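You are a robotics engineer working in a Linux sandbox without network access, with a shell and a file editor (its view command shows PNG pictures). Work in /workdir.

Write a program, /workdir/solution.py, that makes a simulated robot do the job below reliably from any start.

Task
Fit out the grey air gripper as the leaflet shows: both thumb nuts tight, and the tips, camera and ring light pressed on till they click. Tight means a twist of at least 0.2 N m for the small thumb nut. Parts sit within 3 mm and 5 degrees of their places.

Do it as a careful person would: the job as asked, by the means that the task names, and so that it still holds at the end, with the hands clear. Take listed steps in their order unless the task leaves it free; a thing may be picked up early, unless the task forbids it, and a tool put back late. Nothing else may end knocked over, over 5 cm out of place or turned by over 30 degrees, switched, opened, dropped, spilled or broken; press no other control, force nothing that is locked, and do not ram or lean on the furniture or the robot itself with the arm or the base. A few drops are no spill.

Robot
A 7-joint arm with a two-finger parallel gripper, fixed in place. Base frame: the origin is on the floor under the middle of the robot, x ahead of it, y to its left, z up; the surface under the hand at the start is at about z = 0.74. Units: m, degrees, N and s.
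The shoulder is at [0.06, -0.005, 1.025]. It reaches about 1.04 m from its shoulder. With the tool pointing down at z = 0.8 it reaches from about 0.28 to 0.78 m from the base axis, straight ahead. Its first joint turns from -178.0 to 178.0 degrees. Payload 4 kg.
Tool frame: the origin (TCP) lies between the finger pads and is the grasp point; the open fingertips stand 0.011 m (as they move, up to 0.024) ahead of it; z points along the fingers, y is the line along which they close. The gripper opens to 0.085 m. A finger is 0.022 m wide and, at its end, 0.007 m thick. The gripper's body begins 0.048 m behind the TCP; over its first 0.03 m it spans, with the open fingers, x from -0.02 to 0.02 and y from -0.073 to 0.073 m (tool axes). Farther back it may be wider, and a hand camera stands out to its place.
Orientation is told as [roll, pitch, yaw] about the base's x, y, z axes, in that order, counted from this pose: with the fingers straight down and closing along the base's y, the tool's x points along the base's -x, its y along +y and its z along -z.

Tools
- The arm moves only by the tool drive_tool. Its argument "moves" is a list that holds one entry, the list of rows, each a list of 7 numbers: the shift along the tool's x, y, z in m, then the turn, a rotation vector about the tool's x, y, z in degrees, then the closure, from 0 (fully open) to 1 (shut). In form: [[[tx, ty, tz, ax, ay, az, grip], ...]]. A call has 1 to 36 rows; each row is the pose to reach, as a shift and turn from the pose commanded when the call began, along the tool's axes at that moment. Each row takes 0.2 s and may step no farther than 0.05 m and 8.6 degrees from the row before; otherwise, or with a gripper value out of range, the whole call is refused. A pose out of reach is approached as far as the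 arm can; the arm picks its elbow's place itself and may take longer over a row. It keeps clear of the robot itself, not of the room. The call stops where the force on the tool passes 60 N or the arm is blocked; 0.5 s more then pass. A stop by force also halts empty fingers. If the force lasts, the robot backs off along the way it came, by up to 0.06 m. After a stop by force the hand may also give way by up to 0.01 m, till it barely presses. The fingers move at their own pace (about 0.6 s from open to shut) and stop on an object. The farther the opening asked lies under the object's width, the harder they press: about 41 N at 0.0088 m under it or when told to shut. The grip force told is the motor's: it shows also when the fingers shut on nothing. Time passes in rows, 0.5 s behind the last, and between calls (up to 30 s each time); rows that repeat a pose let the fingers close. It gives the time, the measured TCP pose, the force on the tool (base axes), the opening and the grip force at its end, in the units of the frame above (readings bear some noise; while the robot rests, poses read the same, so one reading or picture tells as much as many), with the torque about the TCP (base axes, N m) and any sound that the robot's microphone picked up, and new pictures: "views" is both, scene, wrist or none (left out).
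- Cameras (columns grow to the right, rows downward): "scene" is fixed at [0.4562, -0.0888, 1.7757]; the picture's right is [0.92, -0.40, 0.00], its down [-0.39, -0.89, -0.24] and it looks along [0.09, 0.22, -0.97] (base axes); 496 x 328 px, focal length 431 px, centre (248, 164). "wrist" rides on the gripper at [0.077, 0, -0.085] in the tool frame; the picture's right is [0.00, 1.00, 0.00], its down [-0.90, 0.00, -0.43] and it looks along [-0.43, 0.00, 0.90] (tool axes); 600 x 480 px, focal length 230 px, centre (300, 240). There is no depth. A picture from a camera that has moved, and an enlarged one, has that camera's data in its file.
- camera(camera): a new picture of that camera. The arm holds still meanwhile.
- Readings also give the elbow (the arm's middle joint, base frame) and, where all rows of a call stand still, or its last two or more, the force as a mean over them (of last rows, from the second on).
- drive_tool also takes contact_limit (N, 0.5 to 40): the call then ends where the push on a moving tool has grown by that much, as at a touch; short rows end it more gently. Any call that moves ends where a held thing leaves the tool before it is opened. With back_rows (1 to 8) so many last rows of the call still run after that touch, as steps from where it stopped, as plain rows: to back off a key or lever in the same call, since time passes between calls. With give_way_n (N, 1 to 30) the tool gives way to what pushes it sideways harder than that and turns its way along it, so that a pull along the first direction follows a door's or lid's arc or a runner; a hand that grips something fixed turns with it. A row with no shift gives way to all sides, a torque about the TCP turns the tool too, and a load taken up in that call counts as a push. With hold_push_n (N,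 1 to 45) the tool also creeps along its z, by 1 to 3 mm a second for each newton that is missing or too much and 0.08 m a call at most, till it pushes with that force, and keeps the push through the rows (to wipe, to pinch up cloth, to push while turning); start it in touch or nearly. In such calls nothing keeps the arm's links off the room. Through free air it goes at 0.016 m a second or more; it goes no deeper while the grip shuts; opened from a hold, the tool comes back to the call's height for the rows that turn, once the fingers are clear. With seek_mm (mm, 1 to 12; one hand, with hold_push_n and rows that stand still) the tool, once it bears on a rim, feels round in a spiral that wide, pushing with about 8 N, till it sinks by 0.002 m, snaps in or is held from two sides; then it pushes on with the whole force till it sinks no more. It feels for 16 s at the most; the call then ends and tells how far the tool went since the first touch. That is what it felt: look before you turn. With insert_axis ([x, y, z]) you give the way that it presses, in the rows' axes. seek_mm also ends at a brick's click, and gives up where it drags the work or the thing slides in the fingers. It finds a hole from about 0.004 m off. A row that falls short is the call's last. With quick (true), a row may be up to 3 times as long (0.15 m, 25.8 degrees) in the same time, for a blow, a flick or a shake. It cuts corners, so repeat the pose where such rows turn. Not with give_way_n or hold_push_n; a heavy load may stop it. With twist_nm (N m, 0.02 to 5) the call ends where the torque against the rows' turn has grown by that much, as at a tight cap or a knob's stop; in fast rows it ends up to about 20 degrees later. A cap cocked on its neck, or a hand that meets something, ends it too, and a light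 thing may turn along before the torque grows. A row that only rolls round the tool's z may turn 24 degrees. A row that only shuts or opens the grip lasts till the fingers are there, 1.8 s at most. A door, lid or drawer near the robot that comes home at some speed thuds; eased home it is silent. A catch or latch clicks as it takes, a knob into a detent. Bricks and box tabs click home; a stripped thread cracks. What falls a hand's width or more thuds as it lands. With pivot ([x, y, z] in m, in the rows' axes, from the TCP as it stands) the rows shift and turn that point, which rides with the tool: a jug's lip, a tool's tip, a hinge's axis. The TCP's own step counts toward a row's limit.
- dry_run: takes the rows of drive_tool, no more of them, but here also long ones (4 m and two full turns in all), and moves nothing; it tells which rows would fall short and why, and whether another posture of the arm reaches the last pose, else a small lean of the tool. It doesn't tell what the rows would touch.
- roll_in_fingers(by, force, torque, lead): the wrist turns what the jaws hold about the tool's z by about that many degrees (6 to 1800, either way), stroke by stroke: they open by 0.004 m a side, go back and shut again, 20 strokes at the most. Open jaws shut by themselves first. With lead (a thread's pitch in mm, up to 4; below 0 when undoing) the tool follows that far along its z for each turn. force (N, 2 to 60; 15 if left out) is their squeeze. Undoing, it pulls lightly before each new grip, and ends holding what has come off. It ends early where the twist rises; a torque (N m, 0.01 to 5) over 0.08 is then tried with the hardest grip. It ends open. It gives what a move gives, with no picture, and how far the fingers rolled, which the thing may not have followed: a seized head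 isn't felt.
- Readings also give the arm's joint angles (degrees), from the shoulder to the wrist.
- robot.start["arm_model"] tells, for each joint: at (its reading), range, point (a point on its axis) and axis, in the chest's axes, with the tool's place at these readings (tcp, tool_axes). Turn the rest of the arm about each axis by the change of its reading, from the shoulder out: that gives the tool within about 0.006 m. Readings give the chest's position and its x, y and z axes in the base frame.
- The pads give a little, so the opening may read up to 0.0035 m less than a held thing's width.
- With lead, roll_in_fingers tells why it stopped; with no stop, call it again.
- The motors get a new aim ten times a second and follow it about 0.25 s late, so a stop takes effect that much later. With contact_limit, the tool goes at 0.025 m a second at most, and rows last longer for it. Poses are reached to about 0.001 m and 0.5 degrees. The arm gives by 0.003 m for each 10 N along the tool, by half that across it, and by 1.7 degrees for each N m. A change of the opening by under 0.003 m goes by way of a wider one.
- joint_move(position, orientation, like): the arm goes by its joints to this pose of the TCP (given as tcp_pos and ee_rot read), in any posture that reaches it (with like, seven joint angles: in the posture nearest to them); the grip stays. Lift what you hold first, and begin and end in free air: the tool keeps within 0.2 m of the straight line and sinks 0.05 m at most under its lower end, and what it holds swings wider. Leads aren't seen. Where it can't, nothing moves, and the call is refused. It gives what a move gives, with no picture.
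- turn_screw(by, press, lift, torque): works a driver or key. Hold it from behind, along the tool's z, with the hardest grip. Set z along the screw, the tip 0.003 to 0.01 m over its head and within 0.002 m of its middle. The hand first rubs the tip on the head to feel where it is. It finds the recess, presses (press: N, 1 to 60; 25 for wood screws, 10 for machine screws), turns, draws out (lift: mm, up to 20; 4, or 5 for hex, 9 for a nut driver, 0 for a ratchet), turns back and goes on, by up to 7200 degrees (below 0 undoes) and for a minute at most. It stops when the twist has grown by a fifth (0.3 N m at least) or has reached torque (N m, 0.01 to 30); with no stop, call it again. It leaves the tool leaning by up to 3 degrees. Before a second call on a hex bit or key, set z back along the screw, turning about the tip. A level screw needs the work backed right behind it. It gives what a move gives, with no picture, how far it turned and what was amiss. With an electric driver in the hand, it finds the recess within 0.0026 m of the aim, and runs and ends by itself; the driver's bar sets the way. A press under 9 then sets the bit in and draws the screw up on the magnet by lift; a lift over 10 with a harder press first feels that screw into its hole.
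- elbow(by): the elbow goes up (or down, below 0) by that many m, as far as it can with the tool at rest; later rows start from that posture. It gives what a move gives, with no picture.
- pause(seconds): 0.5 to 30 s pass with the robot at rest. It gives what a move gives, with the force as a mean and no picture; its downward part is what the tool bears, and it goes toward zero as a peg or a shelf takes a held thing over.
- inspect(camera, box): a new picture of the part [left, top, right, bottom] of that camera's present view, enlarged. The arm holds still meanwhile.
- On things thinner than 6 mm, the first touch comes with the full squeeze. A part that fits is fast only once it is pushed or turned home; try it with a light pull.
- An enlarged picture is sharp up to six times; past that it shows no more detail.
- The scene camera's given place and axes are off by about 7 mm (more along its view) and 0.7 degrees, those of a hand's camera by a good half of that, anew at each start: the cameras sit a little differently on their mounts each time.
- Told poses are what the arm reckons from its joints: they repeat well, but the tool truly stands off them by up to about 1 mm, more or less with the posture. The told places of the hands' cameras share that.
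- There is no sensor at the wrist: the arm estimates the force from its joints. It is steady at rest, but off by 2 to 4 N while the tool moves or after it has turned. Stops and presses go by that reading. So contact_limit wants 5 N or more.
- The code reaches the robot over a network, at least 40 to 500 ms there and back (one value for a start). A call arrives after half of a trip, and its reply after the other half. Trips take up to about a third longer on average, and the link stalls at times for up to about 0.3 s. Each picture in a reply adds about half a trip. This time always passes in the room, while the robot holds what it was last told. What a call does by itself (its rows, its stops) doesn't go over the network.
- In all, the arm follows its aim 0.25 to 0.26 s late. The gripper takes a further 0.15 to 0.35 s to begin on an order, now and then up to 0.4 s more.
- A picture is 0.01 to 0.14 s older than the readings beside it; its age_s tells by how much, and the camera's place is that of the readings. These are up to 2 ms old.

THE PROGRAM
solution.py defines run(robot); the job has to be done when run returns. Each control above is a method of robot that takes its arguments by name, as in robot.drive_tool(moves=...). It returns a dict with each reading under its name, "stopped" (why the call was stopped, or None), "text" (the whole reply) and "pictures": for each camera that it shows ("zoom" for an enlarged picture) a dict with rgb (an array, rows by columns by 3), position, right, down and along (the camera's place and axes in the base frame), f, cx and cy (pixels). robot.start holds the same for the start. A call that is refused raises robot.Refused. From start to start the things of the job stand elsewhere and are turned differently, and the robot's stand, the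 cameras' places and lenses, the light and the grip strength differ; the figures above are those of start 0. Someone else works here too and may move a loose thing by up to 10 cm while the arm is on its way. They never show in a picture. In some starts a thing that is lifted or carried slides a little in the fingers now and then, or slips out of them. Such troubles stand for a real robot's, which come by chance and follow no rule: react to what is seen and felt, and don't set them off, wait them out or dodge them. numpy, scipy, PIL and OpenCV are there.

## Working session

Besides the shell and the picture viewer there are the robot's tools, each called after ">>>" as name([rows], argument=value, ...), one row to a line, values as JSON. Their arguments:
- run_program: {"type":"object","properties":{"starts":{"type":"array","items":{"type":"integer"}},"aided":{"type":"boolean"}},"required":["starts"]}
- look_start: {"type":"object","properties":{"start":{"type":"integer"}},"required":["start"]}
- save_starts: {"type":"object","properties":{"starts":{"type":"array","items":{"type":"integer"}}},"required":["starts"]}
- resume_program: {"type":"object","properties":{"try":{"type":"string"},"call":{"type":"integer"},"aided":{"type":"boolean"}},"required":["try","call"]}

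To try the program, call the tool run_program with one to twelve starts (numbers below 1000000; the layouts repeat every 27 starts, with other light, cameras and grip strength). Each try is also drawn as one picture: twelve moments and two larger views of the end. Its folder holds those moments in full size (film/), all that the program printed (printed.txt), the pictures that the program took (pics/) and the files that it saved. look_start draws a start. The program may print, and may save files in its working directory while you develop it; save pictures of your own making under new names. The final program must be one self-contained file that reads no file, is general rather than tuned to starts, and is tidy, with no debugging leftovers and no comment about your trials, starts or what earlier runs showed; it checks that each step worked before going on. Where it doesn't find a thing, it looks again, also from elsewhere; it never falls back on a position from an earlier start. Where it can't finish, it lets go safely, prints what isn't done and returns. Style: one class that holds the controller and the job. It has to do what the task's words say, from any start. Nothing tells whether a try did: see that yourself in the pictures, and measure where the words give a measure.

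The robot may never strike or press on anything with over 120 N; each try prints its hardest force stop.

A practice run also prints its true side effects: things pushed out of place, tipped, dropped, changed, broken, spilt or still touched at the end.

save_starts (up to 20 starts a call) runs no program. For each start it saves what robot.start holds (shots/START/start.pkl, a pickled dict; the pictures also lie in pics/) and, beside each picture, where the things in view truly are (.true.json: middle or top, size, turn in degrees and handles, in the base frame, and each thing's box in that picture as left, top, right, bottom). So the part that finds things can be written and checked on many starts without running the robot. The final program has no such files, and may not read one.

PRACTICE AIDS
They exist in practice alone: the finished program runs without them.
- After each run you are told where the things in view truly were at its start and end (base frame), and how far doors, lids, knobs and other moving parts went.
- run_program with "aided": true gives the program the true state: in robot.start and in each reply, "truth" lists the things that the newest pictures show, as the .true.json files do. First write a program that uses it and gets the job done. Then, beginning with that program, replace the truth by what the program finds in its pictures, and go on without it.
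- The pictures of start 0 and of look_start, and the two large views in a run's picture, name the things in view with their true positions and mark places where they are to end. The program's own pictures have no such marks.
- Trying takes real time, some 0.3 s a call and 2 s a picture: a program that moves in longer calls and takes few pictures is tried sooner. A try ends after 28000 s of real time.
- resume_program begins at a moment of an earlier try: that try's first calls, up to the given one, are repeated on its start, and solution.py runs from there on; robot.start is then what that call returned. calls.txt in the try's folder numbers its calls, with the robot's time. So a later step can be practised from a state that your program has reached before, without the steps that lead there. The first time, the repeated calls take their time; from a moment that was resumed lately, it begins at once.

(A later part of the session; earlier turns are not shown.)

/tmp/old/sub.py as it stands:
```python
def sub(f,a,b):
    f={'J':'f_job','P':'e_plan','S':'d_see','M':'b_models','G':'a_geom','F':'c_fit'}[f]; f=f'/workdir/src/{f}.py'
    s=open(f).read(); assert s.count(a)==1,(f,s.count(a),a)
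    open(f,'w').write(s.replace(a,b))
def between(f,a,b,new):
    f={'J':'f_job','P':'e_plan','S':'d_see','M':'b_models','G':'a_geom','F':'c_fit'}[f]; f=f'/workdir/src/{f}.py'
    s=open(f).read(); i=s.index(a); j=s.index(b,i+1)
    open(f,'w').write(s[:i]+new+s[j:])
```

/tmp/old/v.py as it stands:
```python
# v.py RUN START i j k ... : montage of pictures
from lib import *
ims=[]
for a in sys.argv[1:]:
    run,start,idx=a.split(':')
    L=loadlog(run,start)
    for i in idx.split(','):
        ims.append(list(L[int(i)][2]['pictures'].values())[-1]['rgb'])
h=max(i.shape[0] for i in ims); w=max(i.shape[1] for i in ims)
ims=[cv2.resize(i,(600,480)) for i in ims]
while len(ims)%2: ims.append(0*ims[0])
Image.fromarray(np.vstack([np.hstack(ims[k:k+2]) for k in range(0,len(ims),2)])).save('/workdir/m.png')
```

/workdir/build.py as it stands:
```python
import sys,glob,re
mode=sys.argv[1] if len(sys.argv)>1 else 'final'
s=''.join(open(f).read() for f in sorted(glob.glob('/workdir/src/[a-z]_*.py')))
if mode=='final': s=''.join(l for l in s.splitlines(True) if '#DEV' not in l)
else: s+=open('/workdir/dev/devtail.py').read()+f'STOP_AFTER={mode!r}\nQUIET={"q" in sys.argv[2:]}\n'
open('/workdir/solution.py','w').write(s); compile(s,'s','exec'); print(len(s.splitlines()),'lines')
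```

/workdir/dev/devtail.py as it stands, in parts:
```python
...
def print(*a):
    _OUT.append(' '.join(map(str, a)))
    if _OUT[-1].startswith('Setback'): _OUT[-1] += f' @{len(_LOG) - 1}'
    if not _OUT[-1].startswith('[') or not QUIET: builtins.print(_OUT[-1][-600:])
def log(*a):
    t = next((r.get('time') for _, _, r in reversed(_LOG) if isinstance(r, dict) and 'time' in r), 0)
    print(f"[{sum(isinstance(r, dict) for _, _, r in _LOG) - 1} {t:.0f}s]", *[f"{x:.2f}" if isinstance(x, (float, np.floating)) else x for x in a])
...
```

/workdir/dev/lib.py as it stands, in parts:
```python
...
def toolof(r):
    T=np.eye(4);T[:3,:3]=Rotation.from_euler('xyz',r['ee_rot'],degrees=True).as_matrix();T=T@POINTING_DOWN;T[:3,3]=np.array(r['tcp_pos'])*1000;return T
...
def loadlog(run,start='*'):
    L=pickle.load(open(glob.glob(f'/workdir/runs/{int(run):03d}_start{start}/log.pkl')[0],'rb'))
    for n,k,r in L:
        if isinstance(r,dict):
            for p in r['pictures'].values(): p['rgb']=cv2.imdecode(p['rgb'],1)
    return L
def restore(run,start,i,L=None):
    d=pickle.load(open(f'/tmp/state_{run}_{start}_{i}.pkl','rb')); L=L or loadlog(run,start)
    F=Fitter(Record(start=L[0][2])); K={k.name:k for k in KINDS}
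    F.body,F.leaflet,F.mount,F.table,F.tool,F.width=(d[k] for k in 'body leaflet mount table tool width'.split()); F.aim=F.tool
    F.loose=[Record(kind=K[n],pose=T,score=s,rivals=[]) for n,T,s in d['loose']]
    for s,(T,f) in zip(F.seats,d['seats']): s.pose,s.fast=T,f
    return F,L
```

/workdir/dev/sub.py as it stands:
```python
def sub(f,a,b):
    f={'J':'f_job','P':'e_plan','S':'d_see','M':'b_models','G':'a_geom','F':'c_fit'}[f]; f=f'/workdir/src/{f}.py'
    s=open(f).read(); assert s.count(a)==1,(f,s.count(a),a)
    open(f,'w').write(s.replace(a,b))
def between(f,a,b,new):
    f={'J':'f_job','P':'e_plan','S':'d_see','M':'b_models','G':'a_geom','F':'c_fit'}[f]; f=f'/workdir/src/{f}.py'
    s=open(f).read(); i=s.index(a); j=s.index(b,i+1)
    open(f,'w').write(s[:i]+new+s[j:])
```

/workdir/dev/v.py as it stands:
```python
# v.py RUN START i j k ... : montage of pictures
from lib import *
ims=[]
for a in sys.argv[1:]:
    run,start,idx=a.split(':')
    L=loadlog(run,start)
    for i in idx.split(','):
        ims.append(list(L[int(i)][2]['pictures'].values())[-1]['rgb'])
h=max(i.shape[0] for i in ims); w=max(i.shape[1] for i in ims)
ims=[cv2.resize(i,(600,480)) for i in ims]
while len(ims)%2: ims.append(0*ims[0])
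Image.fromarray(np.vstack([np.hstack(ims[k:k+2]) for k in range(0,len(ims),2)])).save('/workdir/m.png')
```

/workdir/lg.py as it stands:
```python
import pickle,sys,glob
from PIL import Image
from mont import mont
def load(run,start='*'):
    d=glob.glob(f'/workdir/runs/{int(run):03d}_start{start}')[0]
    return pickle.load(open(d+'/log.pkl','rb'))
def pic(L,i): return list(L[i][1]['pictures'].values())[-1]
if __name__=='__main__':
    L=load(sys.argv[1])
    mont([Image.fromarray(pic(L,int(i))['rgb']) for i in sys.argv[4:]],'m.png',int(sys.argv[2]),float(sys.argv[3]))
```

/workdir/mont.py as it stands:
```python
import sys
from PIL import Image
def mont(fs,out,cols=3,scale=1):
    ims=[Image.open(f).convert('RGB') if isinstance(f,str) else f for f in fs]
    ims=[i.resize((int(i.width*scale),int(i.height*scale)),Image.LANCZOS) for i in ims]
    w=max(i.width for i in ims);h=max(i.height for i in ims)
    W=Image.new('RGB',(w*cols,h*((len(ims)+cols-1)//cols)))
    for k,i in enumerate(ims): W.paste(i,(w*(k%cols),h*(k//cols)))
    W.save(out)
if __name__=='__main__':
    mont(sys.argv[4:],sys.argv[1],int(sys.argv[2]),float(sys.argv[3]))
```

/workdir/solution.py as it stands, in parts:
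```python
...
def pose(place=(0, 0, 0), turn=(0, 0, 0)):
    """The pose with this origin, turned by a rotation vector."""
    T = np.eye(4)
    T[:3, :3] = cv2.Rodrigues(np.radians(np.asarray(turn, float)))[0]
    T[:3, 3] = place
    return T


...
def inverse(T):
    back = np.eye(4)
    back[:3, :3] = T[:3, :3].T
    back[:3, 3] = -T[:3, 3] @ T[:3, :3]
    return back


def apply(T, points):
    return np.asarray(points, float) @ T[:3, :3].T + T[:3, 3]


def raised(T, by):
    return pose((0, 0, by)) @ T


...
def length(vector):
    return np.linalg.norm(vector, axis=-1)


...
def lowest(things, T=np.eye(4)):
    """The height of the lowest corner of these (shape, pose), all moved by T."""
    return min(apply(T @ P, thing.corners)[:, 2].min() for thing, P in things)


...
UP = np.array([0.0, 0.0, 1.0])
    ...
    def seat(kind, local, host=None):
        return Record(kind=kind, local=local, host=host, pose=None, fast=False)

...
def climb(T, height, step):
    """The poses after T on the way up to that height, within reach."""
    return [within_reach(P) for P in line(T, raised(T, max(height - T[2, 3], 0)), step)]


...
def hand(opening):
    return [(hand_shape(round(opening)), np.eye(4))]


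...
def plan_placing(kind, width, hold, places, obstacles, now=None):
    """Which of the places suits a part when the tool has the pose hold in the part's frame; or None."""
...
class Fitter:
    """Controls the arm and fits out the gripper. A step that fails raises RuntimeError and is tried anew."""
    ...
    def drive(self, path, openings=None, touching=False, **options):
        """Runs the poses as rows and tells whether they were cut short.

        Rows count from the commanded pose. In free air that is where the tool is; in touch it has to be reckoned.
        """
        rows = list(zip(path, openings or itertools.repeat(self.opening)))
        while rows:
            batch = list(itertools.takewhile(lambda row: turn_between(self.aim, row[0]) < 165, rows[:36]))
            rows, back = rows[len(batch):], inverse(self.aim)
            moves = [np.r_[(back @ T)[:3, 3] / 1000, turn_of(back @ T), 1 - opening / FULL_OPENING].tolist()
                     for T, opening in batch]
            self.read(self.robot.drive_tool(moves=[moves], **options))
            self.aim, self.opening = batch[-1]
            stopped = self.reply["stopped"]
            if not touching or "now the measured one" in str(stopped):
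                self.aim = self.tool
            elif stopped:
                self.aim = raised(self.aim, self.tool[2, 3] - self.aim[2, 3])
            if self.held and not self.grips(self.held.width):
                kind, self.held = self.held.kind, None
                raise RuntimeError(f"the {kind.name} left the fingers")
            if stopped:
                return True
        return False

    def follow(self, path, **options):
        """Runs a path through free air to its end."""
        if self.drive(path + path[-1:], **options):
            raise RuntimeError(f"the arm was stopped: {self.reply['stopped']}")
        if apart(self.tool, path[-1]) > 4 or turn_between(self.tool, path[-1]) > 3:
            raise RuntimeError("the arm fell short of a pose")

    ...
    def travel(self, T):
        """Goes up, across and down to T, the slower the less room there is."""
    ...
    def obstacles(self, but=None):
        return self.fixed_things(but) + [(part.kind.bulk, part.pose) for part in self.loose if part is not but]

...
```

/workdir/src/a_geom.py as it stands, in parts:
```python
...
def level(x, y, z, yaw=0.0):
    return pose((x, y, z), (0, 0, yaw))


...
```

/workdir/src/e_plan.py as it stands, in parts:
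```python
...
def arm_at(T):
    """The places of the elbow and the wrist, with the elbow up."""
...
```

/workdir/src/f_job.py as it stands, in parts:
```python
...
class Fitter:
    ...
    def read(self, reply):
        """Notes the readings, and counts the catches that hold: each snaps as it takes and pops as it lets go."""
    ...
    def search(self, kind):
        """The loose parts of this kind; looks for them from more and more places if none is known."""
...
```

```bash
cd /workdir/dev && export OMP_NUM_THREADS=1 OPENBLAS_NUM_THREADS=1 && cp layouts.pkl /tmp/old/; S="1 4 5 6 8 9 11 12 13 14 15 17"; (cd /tmp/old; python t_parts.py $S > /tmp/parts_before.txt 2>&1); for f in before after; do echo $f L=$(grep -o '[0-9]L' /tmp/parts_$f.txt | wc -l) false=$(grep false /tmp/parts_$f.txt | grep -o '\[ *[0-9]' | wc -l) missing=$(grep -o ' - ' /tmp/parts_$f.txt | wc -l); done; grep false /tmp/parts_before.txt | cut -c1-120 | head -5
```

```text
before L=10 false=31 missing=107
after L=11 false=24 missing=97
 false: ['0 ring light [586. 173. 762.] 0.47 0.72', '2 ring light [555.  72. 762.] 0.46 0.93', '3 ring light [624.  10. 
 false: ['2 ring light [582. 140. 762.] 0.50 0.56', '2 ring light [570.  54. 762.] 0.47 0.67', '5 ring light [530.  47. 
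 false: ['1 ring light [641. -41. 762.] 0.59 0.76', '2 ring light [632. -33. 762.] 0.59 0.64', '3 ring light [636. -47. 
 false: ['1 ring light [649. 153. 740.] 0.74 0.73', '2 ring light [659. 146. 762.] 0.48 0.81', '2 ring light [561.  52. 
 false: ['0 ring light [694. 142. 740.] 0.45 0.61', '2 ring light [668. 157. 762.] 0.48 0.65']
```

```bash
cd /workdir/dev && export OMP_NUM_THREADS=1 OPENBLAS_NUM_THREADS=1 && cat > slips.py <<'E'
import sys,glob,pickle,re,numpy as np
for d in sorted(glob.glob('/workdir/runs/0*_start*')):
    r=int(d.split('/')[-1][:3])
    if not int(sys.argv[1])<=r<=int(sys.argv[2]): continue
    try: out=open(d+'/out.txt').read()
    except: continue
    ev=re.findall(r'Setback: (the .* (?:left the fingers|slipped.*|sits badly.*|can.t be made.*)) @(\d+)',out)
    if not ev: continue
    L=pickle.load(open(d+'/log.pkl','rb'))
    b=np.array([float(x) for x in re.search(r'calib \[ *(\S+) +(\S+?) *\]',out).groups()])
    for e,i in ev:
        i=int(i); g=max(int(x) for x in re.findall(r'\[(\d+) \d+s\] +grip',out) if int(x)<=i)
        while 'tcp_pos' not in L[i][2]: i-=1
        p=np.array(L[i][2]['tcp_pos'])*1000; q=np.array(L[g][2]['tcp_pos'])*1000
        print(d[14:],e[4:30],'from body %.0f (picked at %.0f) z %.0f width %.1f'%(np.linalg.norm(p[:2]-b),np.linalg.norm(q[:2]-b),p[2]-740,L[i][2]['grip_width']*1000))
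E
python slips.py 15 27
```

```text
024_start2 finger left the fingers from body 122 (picked at 121) z 86 width 0.0
025_start1 finger left the fingers from body 20 (picked at 213) z 203 width 0.0
025_start6 finger left the fingers from body 22 (picked at 257) z 202 width 0.0
025_start6 rubber tip sits badly in t from body 219 (picked at 83) z 55 width 14.8
025_start6 rubber tip left the finger from body 219 (picked at 83) z 222 width 0.0
025_start6 rubber tip sits badly in t from body 30 (picked at 101) z 206 width 14.0
025_start6 rubber tip sits badly in t from body 29 (picked at 101) z 250 width 14.0
025_start6 rubber tip sits badly in t from body 29 (picked at 101) z 250 width 14.0
025_start6 rubber tip sits badly in t from body 29 (picked at 101) z 251 width 14.0
025_start6 rubber tip sits badly in t from body 29 (picked at 101) z 251 width 14.0
025_start6 rubber tip sits badly in t from body 29 (picked at 101) z 251 width 14.0
025_start6 rubber tip sits badly in t from body 29 (picked at 101) z 251 width 14.0
025_start6 rubber tip sits badly in t from body 29 (picked at 101) z 251 width 14.0
025_start6 rubber tip sits badly in t from body 29 (picked at 101) z 251 width 14.0
025_start6 rubber tip sits badly in t from body 29 (picked at 101) z 251 width 14.0
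025_start6 rubber tip sits badly in t from body 29 (picked at 101) z 251 width 14.0
025_start6 rubber tip sits badly in t from body 29 (picked at 101) z 251 width 14.0
025_start6 rubber tip sits badly in t from body 29 (picked at 101) z 251 width 14.0
025_start7 thumb nut left the fingers from body 117 (picked at 118) z 60 width 0.0
025_start7 ring light left the finger from body 124 (picked at 124) z 193 width 0.0
026_start27 finger left the fingers from body 220 (picked at 69) z 163 width 0.0
026_start27 finger left the fingers from body 4 (picked at 237) z 204 width 0.0
026_start27 camera left the fingers from body 166 (picked at 360) z 125 width 0.0
026_start36 thumb nut left the fingers from body 172 (picked at 172) z 61 width 0.0
026_start36 thumb nut sits badly in th from body 76 (picked at 181) z 158 width 25.1
026_start38 thumb nut left the fingers from body 65 (picked at 264) z 182 width 0.0
026_start38 thumb nut left the fingers from body 179 (picked at 179) z 61 width 0.0
026_start38 thumb nut left the fingers from body 66 (picked at 180) z 181 width 0.0
026_start42 thumb nut left the fingers from body 294 (picked at 343) z 223 width 0.0
026_start46 finger left the fingers from body 131 (picked at 117) z 202 width 0.0
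026_start46 camera left the fingers from body 130 (picked at 134) z 204 width 0.0
027_start31 finger left the fingers from body 140 (picked at 134) z 134 width 0.0
027_start31 finger left the fingers from body 119 (picked at 119) z 34 width 0.0
027_start31 thumb nut left the fingers from body 300 (picked at 300) z 60 width 0.0
027_start31 thumb nut left the fingers from body 283 (picked at 291) z 111 width 0.0
027_start31 thumb nut left the fingers from body 299 (picked at 300) z 64 width 6.0
027_start31 rubber tip left the finger from body 242 (picked at 241) z 112 width 0.0
027_start39 thumb nut left the fingers from body 297 (picked at 311) z 214 width 0.0
027_start44 finger left the fingers from body 14 (picked at 345) z 202 width 6.1
```

```bash
cd /workdir/dev && python - <<'E'
from sub import *
sub('J','''                kind, self.held = self.held.kind, None
                raise RuntimeError(f"the {kind.name} left the fingers")
            if stopped:
                return True
        return False
''','''                self.note_slip()
            if stopped:
                return True
        return False

    def note_slip(self):
        """The held part has slipped: once the fingers rest, it is either gone or hangs by its thin end."""
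        kind, T = self.held.kind, self.tool @ self.held.pose
        self.held = None
        self.drive([self.aim] * 3, touching=True)
        if self.width > 3:
            sag = apply(T, kind.bulk.corners)[:, 2].max() - lowest(hand(self.width), self.tool)
            self.held = Record(kind=kind, width=self.width, pose=inverse(self.tool) @ raised(T, -sag))
        raise RuntimeError(f"the {kind.name} slipped")
''')
E
cat > x_drop.py <<'E'

# ---- dev: drops on purpose
MAX_CALLS = 900
SETBACKS_ALLOWED = 18
_pick = Fitter.pick
_count = {}
def _dropping_pick(self, kind):
    places = _pick(self, kind)
    rng = np.random.default_rng(int(self.reply['time'] * 1000))
    key = (kind.name, sum(seat.fast for seat in self.seats))
    if key not in _count and places[0].seat:
        _count[key] = 1
        if rng.random() > SHARE: return places
        if rng.random() < OVER_BODY:
            goal = plan_placing(kind, self.held.width, inverse(self.held.pose), places, self.obstacles(), self.tool).hover
            way = (self.aim - goal)[:3, 3] * (1, 1, 0)
            self.travel(pose(way / length(way) * rng.uniform(0, 5) ** 2 + rng.uniform(0, 25) * UP) @ goal)
        else:
            self.follow(climb(self.aim, self.aim[2, 3] + rng.uniform(10, 140), 20))
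        self.held = None
        self.drive([self.aim] * 4, [self.width + 5] * 4, views='wrist')
        print('LANDED', [(np.round(apply(inverse(self.body), 1000 * np.array(t['centre']))).tolist(), t['tilt']) for t in self.reply['truth'] if kind.name in t['name']])
        raise RuntimeError('TEST DROP ' + kind.name)
    return places
Fitter.pick = _dropping_pick
OVER_BODY = 1
SHARE = 0.6
E
cd .. && python build.py full q && cat dev/x_drop.py >> solution.py
```

```text
1650 lines
```

>>> run_program(starts=[0,3,5,8,10,14,31,39,42,44], aided=true)

```text
start 0: the program ran to its end; ended at 895 s after 560 calls; force stops 0; side effects: ag nut1 on the floor; picture: runs/028_start0/film.png
truly, at the start (base frame, m): gripper finger middle [0.683, 0.259, 0.773], turned -82.0 degrees; gripper finger middle [0.566, 0.021, 0.773], turned 177.0 degrees; small thumb nut middle [0.564, 0.263, 0.747], turned -162.0 degrees; rubber tip middle [0.714, -0.039, 0.753], turned -61.0 degrees; small thumb nut middle [0.54, 0.188, 0.747], turned -49.0 degrees; rubber tip middle [0.619, -0.194, 0.753], turned 126.0 degrees; small camera middle [0.447, 0.341, 0.767], turned 51.0 degrees; ring light middle [0.679, -0.21, 0.746], turned 17.0 degrees
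truly, at the end (base frame, m): gripper finger middle [0.65, 0.002, 0.868], turned -89.0 degrees; gripper finger middle [0.65, 0.098, 0.868], turned 90.0 degrees; small thumb nut middle [0.65, 0.116, 0.85], turned 179.0 degrees; rubber tip middle [0.714, -0.039, 0.753], turned -61.0 degrees; rubber tip middle [0.619, -0.194, 0.753], turned 126.0 degrees; small camera middle [0.447, 0.341, 0.767], turned 51.0 degrees; ring light middle [0.679, -0.21, 0.746], turned 17.0 degrees
LANDED [([49.0, -0.0, 128.0], 0), ([-99.0, -59.0, 9.0], 92)]
Setback: TEST DROP finger @64
LANDED [([-213.0, -85.0, 7.0], 0), ([224.0, -387.0, 13.0], 84)]
Setback: TEST DROP thumb nut @133
Setback: no thumb nut was found @197
Setback: no thumb nut was found @221
Setback: no thumb nut was found @246
Setback: no thumb nut was found @269
Setback: no thumb nut was found @292
Setback: no thumb nut was found @317
Setback: no thumb nut was found @341
Setback: no thumb nut was found @365
Setback: no thumb nut was found @388
Setback: no thumb nut was found @412
Setback: no thumb nut was found @436
Setback: no thumb nut was found @459
Setback: no thumb nut was found @485
Setback: no thumb nut was found @510
Setback: no thumb nut was found @533
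Setback: no thumb nut was found @557
Not done: thumb nut, rubber tip, rubber tip, camera, ring light

start 3: the program ran to its end; ended at 2012 s after 900 calls; force stops 0; side effects: none; picture: runs/028_start3/film.png
truly, at the start (base frame, m): gripper finger middle [0.568, 0.287, 0.773], turned -144.0 degrees; gripper finger middle [0.499, -0.153, 0.773], turned -76.0 degrees; small thumb nut middle [0.714, 0.067, 0.747], turned -29.0 degrees; rubber tip middle [0.382, 0.002, 0.753], turned 30.0 degrees; small thumb nut middle [0.534, -0.017, 0.747], turned 110.0 degrees; rubber tip middle [0.673, -0.168, 0.753], turned 152.0 degrees; small camera middle [0.498, 0.198, 0.767], turned -115.0 degrees; ring light middle [0.405, -0.11, 0.746], turned 78.0 degrees
truly, at the end (base frame, m): gripper finger middle [0.6, -0.147, 0.868], turned -90.0 degrees; gripper finger middle [0.6, -0.052, 0.868], turned 90.0 degrees; small thumb nut middle [0.6, -0.034, 0.85], turned -65.0 degrees; rubber tip middle [0.382, 0.002, 0.753], turned 30.0 degrees; small thumb nut middle [0.601, -0.144, 0.85], turned 171.0 degrees; rubber tip middle [0.601, -0.299, 0.753], turned 152.0 degrees; small camera middle [0.498, 0.198, 0.767], turned -115.0 degrees; ring light middle [0.405, -0.11, 0.746], turned 78.0 degrees; leaflet middle [0.888, 0.008, 0.873], turned -91.0 degrees
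LANDED [([-386.0, -30.0, 33.0], 0), ([212.0, -34.0, 9.0], 92)]
Setback: TEST DROP finger @28
LANDED [([-166.0, 115.0, 7.0], 0), ([-100.0, -152.0, 13.0], 90)]
Setback: TEST DROP thumb nut @124
LANDED [([-65.0, 0.0, 110.0], 0), ([45.0, 1.0, 110.0], 0)]
Setback: TEST DROP thumb nut @200
Setback: the thumb nut could not be pinned down @283
Setback: the thumb nut could not be pinned down @340
Setback: the thumb nut could not be pinned down @391
Setback: the thumb nut could not be pinned down @438
Setback: the thumb nut could not be pinned down @490
Setback: the thumb nut could not be pinned down @533
Setback: the thumb nut could not be pinned down @581
Setback: the thumb nut could not be pinned down @628
Setback: the thumb nut could not be pinned down @679
Setback: the thumb nut could not be pinned down @737
Setback: the thumb nut could not be pinned down @784
Setback: the thumb nut could not be pinned down @831
Setback: the thumb nut could not be pinned down @878
w(down[-2::-1] + [T])
    ~~~~~~~~~~~^^^^^^^^^^^^^^^^^^^^
  File "solution.py", line 1059, in follow
    if self.drive(path + path[-1:], **options):
       ~~~~~~~~~~^^^^^^^^^^^^^^^^^^^^^^^^^^^^^
  File "solution.py", line 1034, in drive
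    self.read(self.robot.drive_tool(moves=[moves], **options))
              ~~~~~~~~~~~~~~~~~~~~~^^^^^^^^^^^^^^^^^^^^^^^^^^
  File "solution.py", line 1632, in f
    if len(_LOG) > MAX_CALLS or _time.process_time() > 900: raise Exception('dev limit')
                                                            ^^^^^^^^^^^^^^^^^^^^^^^^^^^^
Exception: dev limit

start 5: the program ran to its end; ended at 1534 s after 473 calls; force stops 0; side effects: none; picture: runs/028_start5/film.png
truly, at the start (base frame, m): gripper finger middle [0.79, 0.312, 0.773], turned -4.0 degrees; gripper finger middle [0.643, -0.355, 0.773], turned -38.0 degrees; small thumb nut middle [0.548, 0.061, 0.747], turned -173.0 degrees; rubber tip middle [0.596, 0.289, 0.753], turned 89.0 degrees; small thumb nut middle [0.557, -0.061, 0.747], turned 152.0 degrees; rubber tip middle [0.653, -0.119, 0.753], turned 30.0 degrees; small camera middle [0.631, -0.038, 0.767], turned 67.0 degrees; ring light middle [0.769, -0.171, 0.746], turned -105.0 degrees
truly, at the end (base frame, m): gripper finger middle [0.7, 0.048, 0.868], turned 90.0 degrees; gripper finger middle [0.7, -0.048, 0.868], turned -89.0 degrees; small thumb nut middle [0.7, 0.066, 0.85], turned 163.0 degrees; rubber tip middle [0.7, 0.022, 0.903], turned 90.0 degrees; small thumb nut middle [0.7, -0.066, 0.85], turned 135.0 degrees; rubber tip middle [0.699, -0.022, 0.903], turned 31.0 degrees; small camera middle [0.642, 0.0, 0.826], turned -3.0 degrees; ring light middle [0.769, -0.171, 0.746], turned -105.0 degrees; leaflet middle [0.979, -0.085, 0.873], turned -80.0 degrees
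LANDED [([-7.0, 107.0, 9.0], 92), ([355.0, -56.0, 33.0], 0)]
Setback: TEST DROP finger @28
LANDED [([-162.0, -123.0, 9.0], 92), ([48.0, 0.0, 128.0], 0)]
Setback: TEST DROP finger @100
LANDED [([-0.0, -58.0, 86.0], 33)]
Setback: TEST DROP camera @358
Setback: the hand can't get at the camera @366
Setback: the hand can't get at the camera @376
Setback: the hand can't get at the camera @384
Setback: the hand can't get at the camera @389
Setback: the hand can't get at the camera @394
Setback: the hand can't get at the camera @399
Setback: the hand can't get at the camera @404
Setback: the hand can't get at the camera @409
Setback: the hand can't get at the camera @414
Setback: the hand can't get at the camera @428
Setback: the hand can't get at the camera @433
Setback: the hand can't get at the camera @455
Setback: the hand can't get at the camera @460
Setback: the hand can't get at the camera @465
Setback: the hand can't get at the camera @470
Not done: camera, ring light

start 8: the program ran to its end; ended at 926 s after 558 calls; force stops 0; side effects: none; picture: runs/028_start8/film.png
truly, at the start (base frame, m): gripper finger middle [0.534, 0.185, 0.773], turned -44.0 degrees; gripper finger middle [0.765, 0.216, 0.773], turned -54.0 degrees; small thumb nut middle [0.663, 0.108, 0.747], turned 56.0 degrees; rubber tip middle [0.457, 0.28, 0.753], turned 42.0 degrees; small thumb nut middle [0.639, 0.273, 0.747], turned -155.0 degrees; rubber tip middle [0.667, -0.005, 0.753], turned 81.0 degrees; small camera middle [0.543, 0.294, 0.767], turned 172.0 degrees; ring light middle [0.567, 0.102, 0.746], turned -134.0 degrees
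truly, at the end (base frame, m): gripper finger middle [0.7, 0.248, 0.868], turned 90.0 degrees; gripper finger middle [0.7, 0.152, 0.868], turned -90.0 degrees; small thumb nut middle [0.7, 0.134, 0.85], turned 49.0 degrees; rubber tip middle [0.457, 0.28, 0.753], turned 42.0 degrees; small thumb nut middle [0.294, 0.806, 0.753], turned 100.0 degrees; rubber tip middle [0.667, -0.005, 0.753], turned 81.0 degrees; small camera middle [0.543, 0.294, 0.767], turned 172.0 degrees; ring light middle [0.567, 0.102, 0.746], turned -134.0 degrees; leaflet middle [0.981, 0.06, 0.873], turned -102.0 degrees
LANDED [([58.0, 169.0, 9.0], 92), ([245.0, -156.0, 33.0], 0)]
Setback: TEST DROP finger @48
LANDED [([93.0, -37.0, 7.0], 0), ([-145.0, -312.0, 13.0], 90)]
Setback: TEST DROP thumb nut @141
Setback: no thumb nut was found @206
Setback: no thumb nut was found @230
Setback: no thumb nut was found @253
Setback: no thumb nut was found @277
Setback: no thumb nut was found @301
Setback: no thumb nut was found @324
Setback: no thumb nut was found @347
Setback: no thumb nut was found @370
Setback: no thumb nut was found @393
Setback: no thumb nut was found @416
Setback: no thumb nut was found @439
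Setback: no thumb nut was found @462
Setback: no thumb nut was found @485
Setback: no thumb nut was found @508
Setback: no thumb nut was found @531
Setback: no thumb nut was found @555
Not done: thumb nut, rubber tip, rubber tip, camera, ring light

start 10: the program ran to its end; ended at 1373 s after 682 calls; force stops 0; side effects: none; picture: runs/028_start10/film.png
truly, at the start (base frame, m): gripper finger middle [0.593, 0.041, 0.773], turned -11.0 degrees; gripper finger middle [0.674, -0.024, 0.773], turned 105.0 degrees; small thumb nut middle [0.75, 0.294, 0.747], turned -66.0 degrees; rubber tip middle [0.655, 0.224, 0.753], turned -74.0 degrees; small thumb nut middle [0.629, 0.148, 0.747], turned 31.0 degrees; rubber tip middle [0.776, -0.209, 0.753], turned -103.0 degrees; small camera middle [0.535, 0.187, 0.767], turned -62.0 degrees; ring light middle [0.469, -0.09, 0.746], turned -46.0 degrees
truly, at the end (base frame, m): gripper finger middle [0.7, 0.053, 0.868], turned -90.0 degrees; gripper finger middle [0.7, 0.148, 0.868], turned 90.0 degrees; small thumb nut middle [0.7, 0.034, 0.85], turned 101.0 degrees; rubber tip middle [0.7, 0.122, 0.903], turned -74.0 degrees; small thumb nut middle [0.7, 0.166, 0.85], turned 12.0 degrees; rubber tip middle [0.7, 0.079, 0.903], turned -128.0 degrees; small camera middle [0.638, 0.1, 0.823], turned 0.0 degrees; ring light middle [0.638, 0.1, 0.85], turned -47.0 degrees; leaflet middle [0.967, -0.024, 0.873], turned -106.0 degrees
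LANDED [([85.0, -183.0, 9.0], 92), ([124.0, -26.0, 33.0], 0)]
Setback: TEST DROP finger @28
LANDED [([68.0, -88.0, 32.0], 90), ([-48.0, -0.0, 128.0], 0)]
Setback: TEST DROP finger @77
Setback: the fingers missed the thumb nut @147
LANDED [([110.0, 159.0, 8.0], 9), ([-120.0, -6.0, 7.0], 0)]
Setback: TEST DROP thumb nut @162
Setback: no thumb nut was found @256
Setback: no thumb nut was found @279
Setback: no thumb nut was found @303
Setback: no thumb nut was found @326
Setback: no thumb nut was found @350
Setback: no thumb nut was found @374
Setback: no thumb nut was found @398
Setback: no thumb nut was found @422
LANDED [([71.0, 85.0, 7.0], 180), ([-66.0, -0.0, 110.0], 0)]
Setback: TEST DROP thumb nut @443
LANDED [([0.0, -62.0, 110.0], 4)]
Setback: TEST DROP ring light @616
Setback: the hand can't get at the ring light @627
Setback: the hand can't get at the ring light @657
Setback: the hand can't get at the ring light @668
Setback: the hand can't get at the ring light @679
Not done: ring light

start 14: the program ran to its end; ended at 1143 s after 540 calls; force stops 0; side effects: ag nut0 on the floor; picture: runs/028_start14/film.png
truly, at the start (base frame, m): gripper finger middle [0.464, 0.252, 0.773], turned 123.0 degrees; gripper finger middle [0.545, 0.188, 0.773], turned 159.0 degrees; small thumb nut middle [0.538, 0.128, 0.747], turned -18.0 degrees; rubber tip middle [0.523, 0.249, 0.753], turned 114.0 degrees; small thumb nut middle [0.696, 0.034, 0.747], turned -28.0 degrees; rubber tip middle [0.62, 0.035, 0.753], turned -95.0 degrees; small camera middle [0.636, 0.402, 0.767], turned -75.0 degrees; ring light middle [0.448, -0.109, 0.746], turned 161.0 degrees
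truly, at the end (base frame, m): gripper finger middle [0.65, 0.199, 0.868], turned 90.0 degrees; gripper finger middle [0.65, 0.102, 0.868], turned -90.0 degrees; small thumb nut middle [0.65, 0.084, 0.85], turned -53.0 degrees; rubber tip middle [0.62, 0.035, 0.753], turned -95.0 degrees; small camera middle [0.636, 0.402, 0.767], turned -75.0 degrees; ring light middle [0.448, -0.109, 0.746], turned 161.0 degrees; leaflet middle [0.931, 0.11, 0.873], turned -90.0 degrees
LANDED [([47.0, -235.0, 9.0], 92), ([48.0, 0.0, 128.0], 0)]
Setback: TEST DROP finger @45
LANDED [([-338.0, -40.0, 13.0], 90), ([116.0, 46.0, 7.0], 0)]
Setback: TEST DROP thumb nut @119
Setback: no thumb nut was found @185
Setback: no thumb nut was found @209
Setback: no thumb nut was found @232
Setback: no thumb nut was found @255
Setback: no thumb nut was found @278
Setback: no thumb nut was found @301
Setback: no thumb nut was found @324
Setback: no thumb nut was found @347
Setback: no thumb nut was found @370
Setback: no thumb nut was found @393
Setback: no thumb nut was found @418
Setback: no thumb nut was found @442
Setback: no thumb nut was found @466
Setback: no thumb nut was found @489
Setback: no thumb nut was found @514
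Setback: no thumb nut was found @537
Not done: thumb nut, rubber tip, rubber tip, camera, ring light

start 31: the program ran to its end; ended at 774 s after 444 calls; force stops 0; side effects: ag nut0 on the floor; picture: runs/028_start31/film.png
truly, at the start (base frame, m): gripper finger middle [0.53, 0.374, 0.773], turned 120.0 degrees; gripper finger middle [0.501, 0.148, 0.773], turned 161.0 degrees; small thumb nut middle [0.704, 0.195, 0.747], turned -110.0 degrees; rubber tip middle [0.747, 0.415, 0.753], turned 81.0 degrees; small thumb nut middle [0.597, -0.199, 0.747], turned 10.0 degrees; rubber tip middle [0.443, 0.066, 0.753], turned 53.0 degrees; small camera middle [0.527, 0.039, 0.767], turned -155.0 degrees; ring light middle [0.67, 0.027, 0.746], turned 122.0 degrees
truly, at the end (base frame, m): gripper finger middle [0.6, 0.148, 0.868], turned 91.0 degrees; gripper finger middle [0.6, 0.052, 0.868], turned -90.0 degrees; small thumb nut middle [0.195, 1.067, 0.013], turned 100.0 degrees; rubber tip middle [0.747, 0.415, 0.753], turned 81.0 degrees; small thumb nut middle [0.6, 0.034, 0.85], turned -5.0 degrees; rubber tip middle [0.443, 0.066, 0.753], turned 53.0 degrees; small camera middle [0.527, 0.039, 0.767], turned -155.0 degrees; ring light middle [0.67, 0.027, 0.746], turned 122.0 degrees; leaflet middle [0.853, 0.053, 0.873], turned -85.0 degrees
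LANDED [([-273.0, -70.0, 33.0], 0), ([106.0, 117.0, 9.0], 92)]
Setback: TEST DROP finger @28
Setback: the finger slipped @73
LANDED [([20.0, 56.0, 13.0], 90), ([300.0, -4.0, 7.0], 0)]
Setback: TEST DROP thumb nut @125
LANDED [([-388.0, -261.0, 13.0], 90), ([67.0, -1.0, 110.0], 0)]
Setback: TEST DROP thumb nut @238
Setback: no thumb nut was found @263
Setback: no thumb nut was found @286
Setback: no thumb nut was found @309
Setback: the arm fell short of a pose @323
Setback: the arm fell short of a pose @338
Setback: the arm fell short of a pose @353
Setback: the arm fell short of a pose @368
Setback: the arm fell short of a pose @383
Setback: the arm fell short of a pose @387
Setback: the arm fell short of a pose @403
Setback: the arm fell short of a pose @418
Setback: the arm fell short of a pose @422
Setback: the arm fell short of a pose @426
Setback: the arm fell short of a pose @441
Not done: thumb nut, rubber tip, rubber tip, camera, ring light

start 39: the program ran to its end; ended at 1439 s after 719 calls; force stops 0; side effects: none; picture: runs/028_start39/film.png
truly, at the start (base frame, m): gripper finger middle [0.506, 0.064, 0.773], turned 77.0 degrees; gripper finger middle [0.671, -0.272, 0.773], turned -51.0 degrees; small thumb nut middle [0.64, 0.115, 0.747], turned 160.0 degrees; rubber tip middle [0.551, 0.142, 0.753], turned 66.0 degrees; small thumb nut middle [0.745, 0.073, 0.747], turned -47.0 degrees; rubber tip middle [0.742, -0.307, 0.753], turned -69.0 degrees; small camera middle [0.51, 0.246, 0.767], turned 23.0 degrees; ring light middle [0.656, -0.157, 0.746], turned -154.0 degrees
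truly, at the end (base frame, m): gripper finger middle [0.7, 0.048, 0.868], turned 90.0 degrees; gripper finger middle [0.7, -0.048, 0.868], turned -90.0 degrees; small thumb nut middle [0.7, 0.066, 0.85], turned 81.0 degrees; rubber tip middle [0.7, 0.022, 0.903], turned 65.0 degrees; small thumb nut middle [0.7, -0.066, 0.85], turned -81.0 degrees; rubber tip middle [0.849, -0.094, 0.751], turned -106.0 degrees; small camera middle [0.51, 0.246, 0.767], turned 23.0 degrees; ring light middle [0.499, -0.16, 0.746], turned -135.0 degrees; leaflet middle [0.956, -0.088, 0.873], turned -87.0 degrees
LANDED [([33.0, -261.0, 9.0], 92), ([272.0, -27.0, 33.0], 0)]
Setback: TEST DROP finger @28
LANDED [([171.0, -38.0, 9.0], 92), ([47.0, 0.0, 128.0], 0)]
Setback: TEST DROP finger @99
LANDED [([-67.0, -0.0, 110.0], 0), ([-12.0, -147.0, 7.0], 0)]
Setback: TEST DROP thumb nut @276
LANDED [([-23.0, 0.0, 163.0], 1), ([93.0, 150.0, 11.0], 126)]
Setback: TEST DROP rubber tip @388
Setback: no rubber tip was found @413
Setback: no rubber tip was found @437
Setback: no rubber tip was found @460
Setback: no rubber tip was found @483
Setback: no rubber tip was found @506
Setback: no rubber tip was found @529
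Setback: no rubber tip was found @553
Setback: no rubber tip was found @577
Setback: no rubber tip was found @601
Setback: no rubber tip was found @624
Setback: no rubber tip was found @647
Setback: no rubber tip was found @670
Setback: no rubber tip was found @693
Setback: no rubber tip was found @716
Not done: rubber tip, camera, ring light

start 42: the program ran to its end; ended at 1809 s after 900 calls; force stops 0; side effects: none; picture: runs/028_start42/film.png
truly, at the start (base frame, m): gripper finger middle [0.68, -0.231, 0.773], turned 111.0 degrees; gripper finger middle [0.42, -0.325, 0.773], turned 138.0 degrees; small thumb nut middle [0.736, 0.215, 0.747], turned -166.0 degrees; rubber tip middle [0.446, 0.035, 0.753], turned -129.0 degrees; small thumb nut middle [0.505, -0.058, 0.747], turned 125.0 degrees; rubber tip middle [0.717, -0.157, 0.753], turned 146.0 degrees; small camera middle [0.779, 0.137, 0.767], turned -154.0 degrees; ring light middle [0.515, -0.24, 0.746], turned -8.0 degrees
truly, at the end (base frame, m): gripper finger middle [0.6, -0.148, 0.868], turned -91.0 degrees; gripper finger middle [0.6, -0.052, 0.868], turned 90.0 degrees; small thumb nut middle [0.603, -0.156, 0.855], turned 164.0 degrees; rubber tip middle [0.446, 0.035, 0.753], turned -129.0 degrees; small thumb nut middle [0.6, -0.034, 0.85], turned 95.0 degrees; rubber tip middle [0.733, -0.169, 0.747], turned 49.0 degrees; small camera middle [0.779, 0.137, 0.767], turned -154.0 degrees; ring light middle [0.515, -0.24, 0.746], turned -8.0 degrees; leaflet middle [0.908, -0.17, 0.873], turned -84.0 degrees
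LANDED [([22.0, 154.0, 9.0], 92), ([225.0, -179.0, 33.0], 0)]
Setback: TEST DROP finger @28
Setback: the fingers missed the finger @67
Setback: the finger slipped @84
Setback: the finger slipped @103
LANDED [([56.0, 3.0, 115.0], 66), ([-66.0, -0.0, 110.0], 0)]
Setback: TEST DROP thumb nut @219
Setback: the thumb nut could not be pinned down @283
Setback: the thumb nut could not be pinned down @347
Setback: the thumb nut could not be pinned down @410
Setback: the thumb nut could not be pinned down @473
Setback: the thumb nut could not be pinned down @536
Setback: the thumb nut could not be pinned down @599
Setback: the thumb nut could not be pinned down @655
Setback: the thumb nut could not be pinned down @718
Setback: the thumb nut could not be pinned down @781
Setback: the thumb nut could not be pinned down @844
^^^^^^^^^^^^^^^^^^^^^^^^^^^^^^^^^^^^^^^^^^^^^^^^^^^^^^^^^
  File "solution.py", line 1059, in follow
    if self.drive(path + path[-1:], **options):
       ~~~~~~~~~~^^^^^^^^^^^^^^^^^^^^^^^^^^^^^
  File "solution.py", line 1034, in drive
    self.read(self.robot.drive_tool(moves=[moves], **options))
              ~~~~~~~~~~~~~~~~~~~~~^^^^^^^^^^^^^^^^^^^^^^^^^^
  File "solution.py", line 1632, in f
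    if len(_LOG) > MAX_CALLS or _time.process_time() > 900: raise Exception('dev limit')
                                                            ^^^^^^^^^^^^^^^^^^^^^^^^^^^^
Exception: dev limit

start 44: the program ran to its end; ended at 1811 s after 852 calls; force stops 0; side effects: none; picture: runs/028_start44/film.png
truly, at the start (base frame, m): gripper finger middle [0.437, -0.294, 0.773], turned -167.0 degrees; gripper finger middle [0.284, -0.797, 0.773], turned -123.0 degrees; small thumb nut middle [0.482, -0.351, 0.747], turned -132.0 degrees; rubber tip middle [0.582, -0.383, 0.753], turned 161.0 degrees; small thumb nut middle [0.421, -0.555, 0.747], turned 31.0 degrees; rubber tip middle [0.2, -0.612, 0.753], turned 37.0 degrees; small camera middle [0.693, -0.355, 0.767], turned -135.0 degrees; ring light middle [0.342, -0.408, 0.746], turned -23.0 degrees
truly, at the end (base frame, m): gripper finger middle [0.494, -0.426, 0.868], turned 45.0 degrees; gripper finger middle [0.425, -0.494, 0.868], turned -135.0 degrees; small thumb nut middle [0.506, -0.413, 0.85], turned -8.0 degrees; rubber tip middle [0.475, -0.441, 0.912], turned 143.0 degrees; small thumb nut middle [0.413, -0.506, 0.85], turned 14.0 degrees; rubber tip middle [0.444, -0.475, 0.903], turned 38.0 degrees; small camera middle [0.693, -0.355, 0.767], turned -135.0 degrees; ring light middle [0.29, -0.347, 0.746], turned -19.0 degrees; leaflet middle [0.586, -0.764, 0.873], turned -128.0 degrees
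LANDED [([77.0, -157.0, 34.0], 2), ([363.0, 116.0, 33.0], 0)]
Setback: TEST DROP finger @28
LANDED [([71.0, -191.0, 9.0], 92), ([49.0, 1.0, 128.0], 0)]
Setback: TEST DROP finger @69
LANDED [([-135.0, -110.0, 13.0], 90), ([66.0, 1.0, 110.0], 0)]
Setback: TEST DROP thumb nut @254
Setback: the thumb nut slipped @274
LANDED [([-24.0, -1.0, 172.0], 12), ([292.0, -75.0, 13.0], 0)]
Setback: TEST DROP rubber tip @365
Setback: the rubber tip could not be pinned down @437
Setback: the hand can't get at the rubber tip @459
Setback: the hand can't get at the rubber tip @464
Setback: the hand can't get at the rubber tip @516
Setback: the hand can't get at the rubber tip @530
Setback: the rubber tip could not be pinned down @582
Setback: the rubber tip could not be pinned down @635
Setback: the hand can't get at the rubber tip @641
Setback: the hand can't get at the rubber tip @678
Setback: the rubber tip could not be pinned down @730
Setback: the rubber tip could not be pinned down @781
Setback: the hand can't get at the rubber tip @797
Setback: the rubber tip could not be pinned down @849
Not done: rubber tip, camera, ring light
```

```bash
cd /workdir/dev && export OMP_NUM_THREADS=1 OPENBLAS_NUM_THREADS=1 && rm -rf /tmp/src_028; cp -r ../src /tmp/src_028 && cp x_drop.py /tmp/src_028/x_drop.txt
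( for a in "3 201" "5 359" "44 366" "8 142 180"; do timeout 280 python state.py /tmp/src_028 28 $a; done >/tmp/s1.txt 2>&1 ) & ( for a in "42 220" "39 389" "10 163 240 617"; do timeout 280 python state.py /tmp/src_028 28 $a; done > /tmp/s2.txt 2>&1 ) ; wait; ls /tmp/state_28*; grep -h -A3 Error /tmp/s1.txt /tmp/s2.txt; grep -h '!' ../runs/028_start31/out.txt | tail -4 | cut -c1-220; python - <<'E'
from lib import *
L=loadlog(28,31)
for i in range(240,325,7):
    if 'joint angles' in L[i][2]: print(i,L[i][2]['joint angles'])
import re
for d in sorted(glob.glob('/workdir/runs/028_*')):
    L=pickle.load(open(d+'/log.pkl','rb')); t=[t for n,k,r in L[:30] if isinstance(r,dict) for t in r.get('truth',[]) if 'leaflet' in t['name']]
    m=re.findall(r'leaflet \[ *(\S+) +(\S+?) *\] (\S+) (\S+)',open(d+'/out.txt').read())[-1]; x,y,a,s=map(float,m)
    if t: print(apply(inverse(level(x,y,740,a)),1000*np.array(t[0]['centre'])),round(t[0]['yaw']-a,1),s,t[0]['size'])
E
```

```text
/tmp/state_28_10_163.pkl
/tmp/state_28_10_240.pkl
/tmp/state_28_10_617.pkl
/tmp/state_28_39_389.pkl
/tmp/state_28_3_201.pkl
/tmp/state_28_42_220.pkl
/tmp/state_28_44_366.pkl
/tmp/state_28_5_359.pkl
/tmp/state_28_8_142.pkl
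/tmp/state_28_8_180.pkl
[422 743s]    ! ['out of reach, approached as far as the arm can: row 2 (row 2: joint 1 at its end (1 is at the shoulder); short by 0.004 m and 1.0 degrees)']
[426 746s]    ! ['out of reach, approached as far as the arm can: row 2 (row 2: joint 1 at its end (1 is at the shoulder); short by 0.004 m and 1.0 degrees)']
[430 750s]    ! ['out of reach, approached as far as the arm can: row 2 (row 2: joint 1 at its end (1 is at the shoulder); short by 0.004 m and 1.0 degrees)']
[441 771s]    ! ['out of reach, approached as far as the arm can: row 6 (row 6: joint 1 at its end (1 is at the shoulder); short by 0.02 m and 4.0 degrees)']
240 [50.1, 39.5, 14.9, 94.0, 46.7, 52.2, -115.3]
254 [34.9, 54.8, -2.3, 24.2, 1.8, 101.4, -90.7]
275 [46.3, 26.1, 51.1, 86.2, -20.7, 77.7, -100.7]
289 [-0.2, 40.7, 41.7, 58.9, -25.6, 88.4, 106.5]
296 [28.7, 49.7, 56.6, 47.5, -40.1, 97.4, -20.8]
310 [131.5, -58.7, 92.3, 59.1, 61.3, 103.8, 57.9]
317 [165.8, -56.9, 105.0, 47.8, 55.8, 101.7, 16.9]
324 [175.4, -58.3, 90.2, 63.7, 60.8, 103.2, -138.9]
[  2.51  -2.68 133.  ] -0.6 0.77 [0.42, 0.193, 0.265]
[  3.75  -4.1  133.  ] -0.3 0.72 [0.42, 0.193, 0.265]
[  2.16  -3.15 133.  ] -0.4 0.76 [0.42, 0.193, 0.265]
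[  0.38  -2.66 133.  ] 0.4 0.62 [0.42, 0.193, 0.265]
[ -6.31  -3.18 133.  ] 0.2 0.86 [0.42, 0.193, 0.265]
[ -0.99  -1.7  133.  ] -0.1 0.67 [0.42, 0.193, 0.265]
[  0.45  -2.25 133.  ] 0.3 0.82 [0.42, 0.193, 0.265]
[  1.21  -0.53 133.  ] 0.4 0.85 [0.42, 0.193, 0.265]
[ -1.2   -2.41 133.  ] 0.3 0.7 [0.42, 0.193, 0.265]
[  4.42  -3.88 133.  ] -1.0 0.76 [0.42, 0.193, 0.265]
```

```bash
cd /workdir/dev && export OMP_NUM_THREADS=1 OPENBLAS_NUM_THREADS=1 && python - <<'E'
from lib import *
for run,st in [(26,s) for s in (27,28,29,30,33,34,36,38,40,42,45,46)]+[(28,31)]:
    L=pickle.load(open(f'/workdir/runs/{run:03d}_start{st}/log.pkl','rb'))[:330]
    R=[r for n,k,r in L[3:] if isinstance(r,dict) and 'tcp_pos' in r]
    off=np.array([length(1000*np.array(r['elbow'])-arm_at(toolof(r))[0]) for r in R]); j3=np.array([r['joint angles'][2] for r in R])
    print(st,off[::40].round(),off.max().round(),j3.min(),j3.max())
for st,i,p in ((39,389,(849,-94,751)),(10,163,None)):
    F,L=restore(28,st,i)
    p=p or apply(F.body,(110,159,8)); print(apply(inverse(F.leaflet),p))
print([(i,L[i][0]) for i in range(232,250) if L[i][0]=='camera'])
E
python v.py 28:39:388 28:10:616 28:5:358 28:42:219
```

```text
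27 [ 8. 45. 30. 68. 66. 65. 55.] 192.0 -67.2 53.7
28 [ 10. 122. 115.  18. 149.  67.] 231.0 -71.1 55.2
29 [  7.  30.   3.  54. 106.  35.  40.] 167.0 -58.9 57.6
30 [  8. 123.  15.  33.  14.  51.] 207.0 -66.8 59.0
33 [  8. 122. 108. 187. 109.] 342.0 -85.4 54.8
34 [  9. 115.  74. 135. 113.] 200.0 -69.0 53.8
36 [ 13.  25.  67.  81.  20. 133.   2.] 199.0 -69.4 20.6
38 [  8.  16.  91.  47. 213.  25.] 292.0 -85.0 55.0
40 [ 10.  89.  31. 197. 243.] 260.0 -79.6 52.9
42 [  2. 148. 101. 150. 145.  96.] 375.0 -119.9 14.5
45 [  3.  23. 107. 169. 216.] 243.0 -80.5 21.6
46 [  2.  76. 183.  63.  16.] 183.0 -63.7 20.9
31 [ 11.  89.   3. 209.  82.  32. 223.] 296.0 -65.5 125.0
[  -0.82 -108.86   11.  ]
[  19.36 -111.78    8.  ]
[(238, 'camera'), (240, 'camera'), (242, 'camera'), (244, 'camera'), (246, 'camera'), (248, 'camera')]
```

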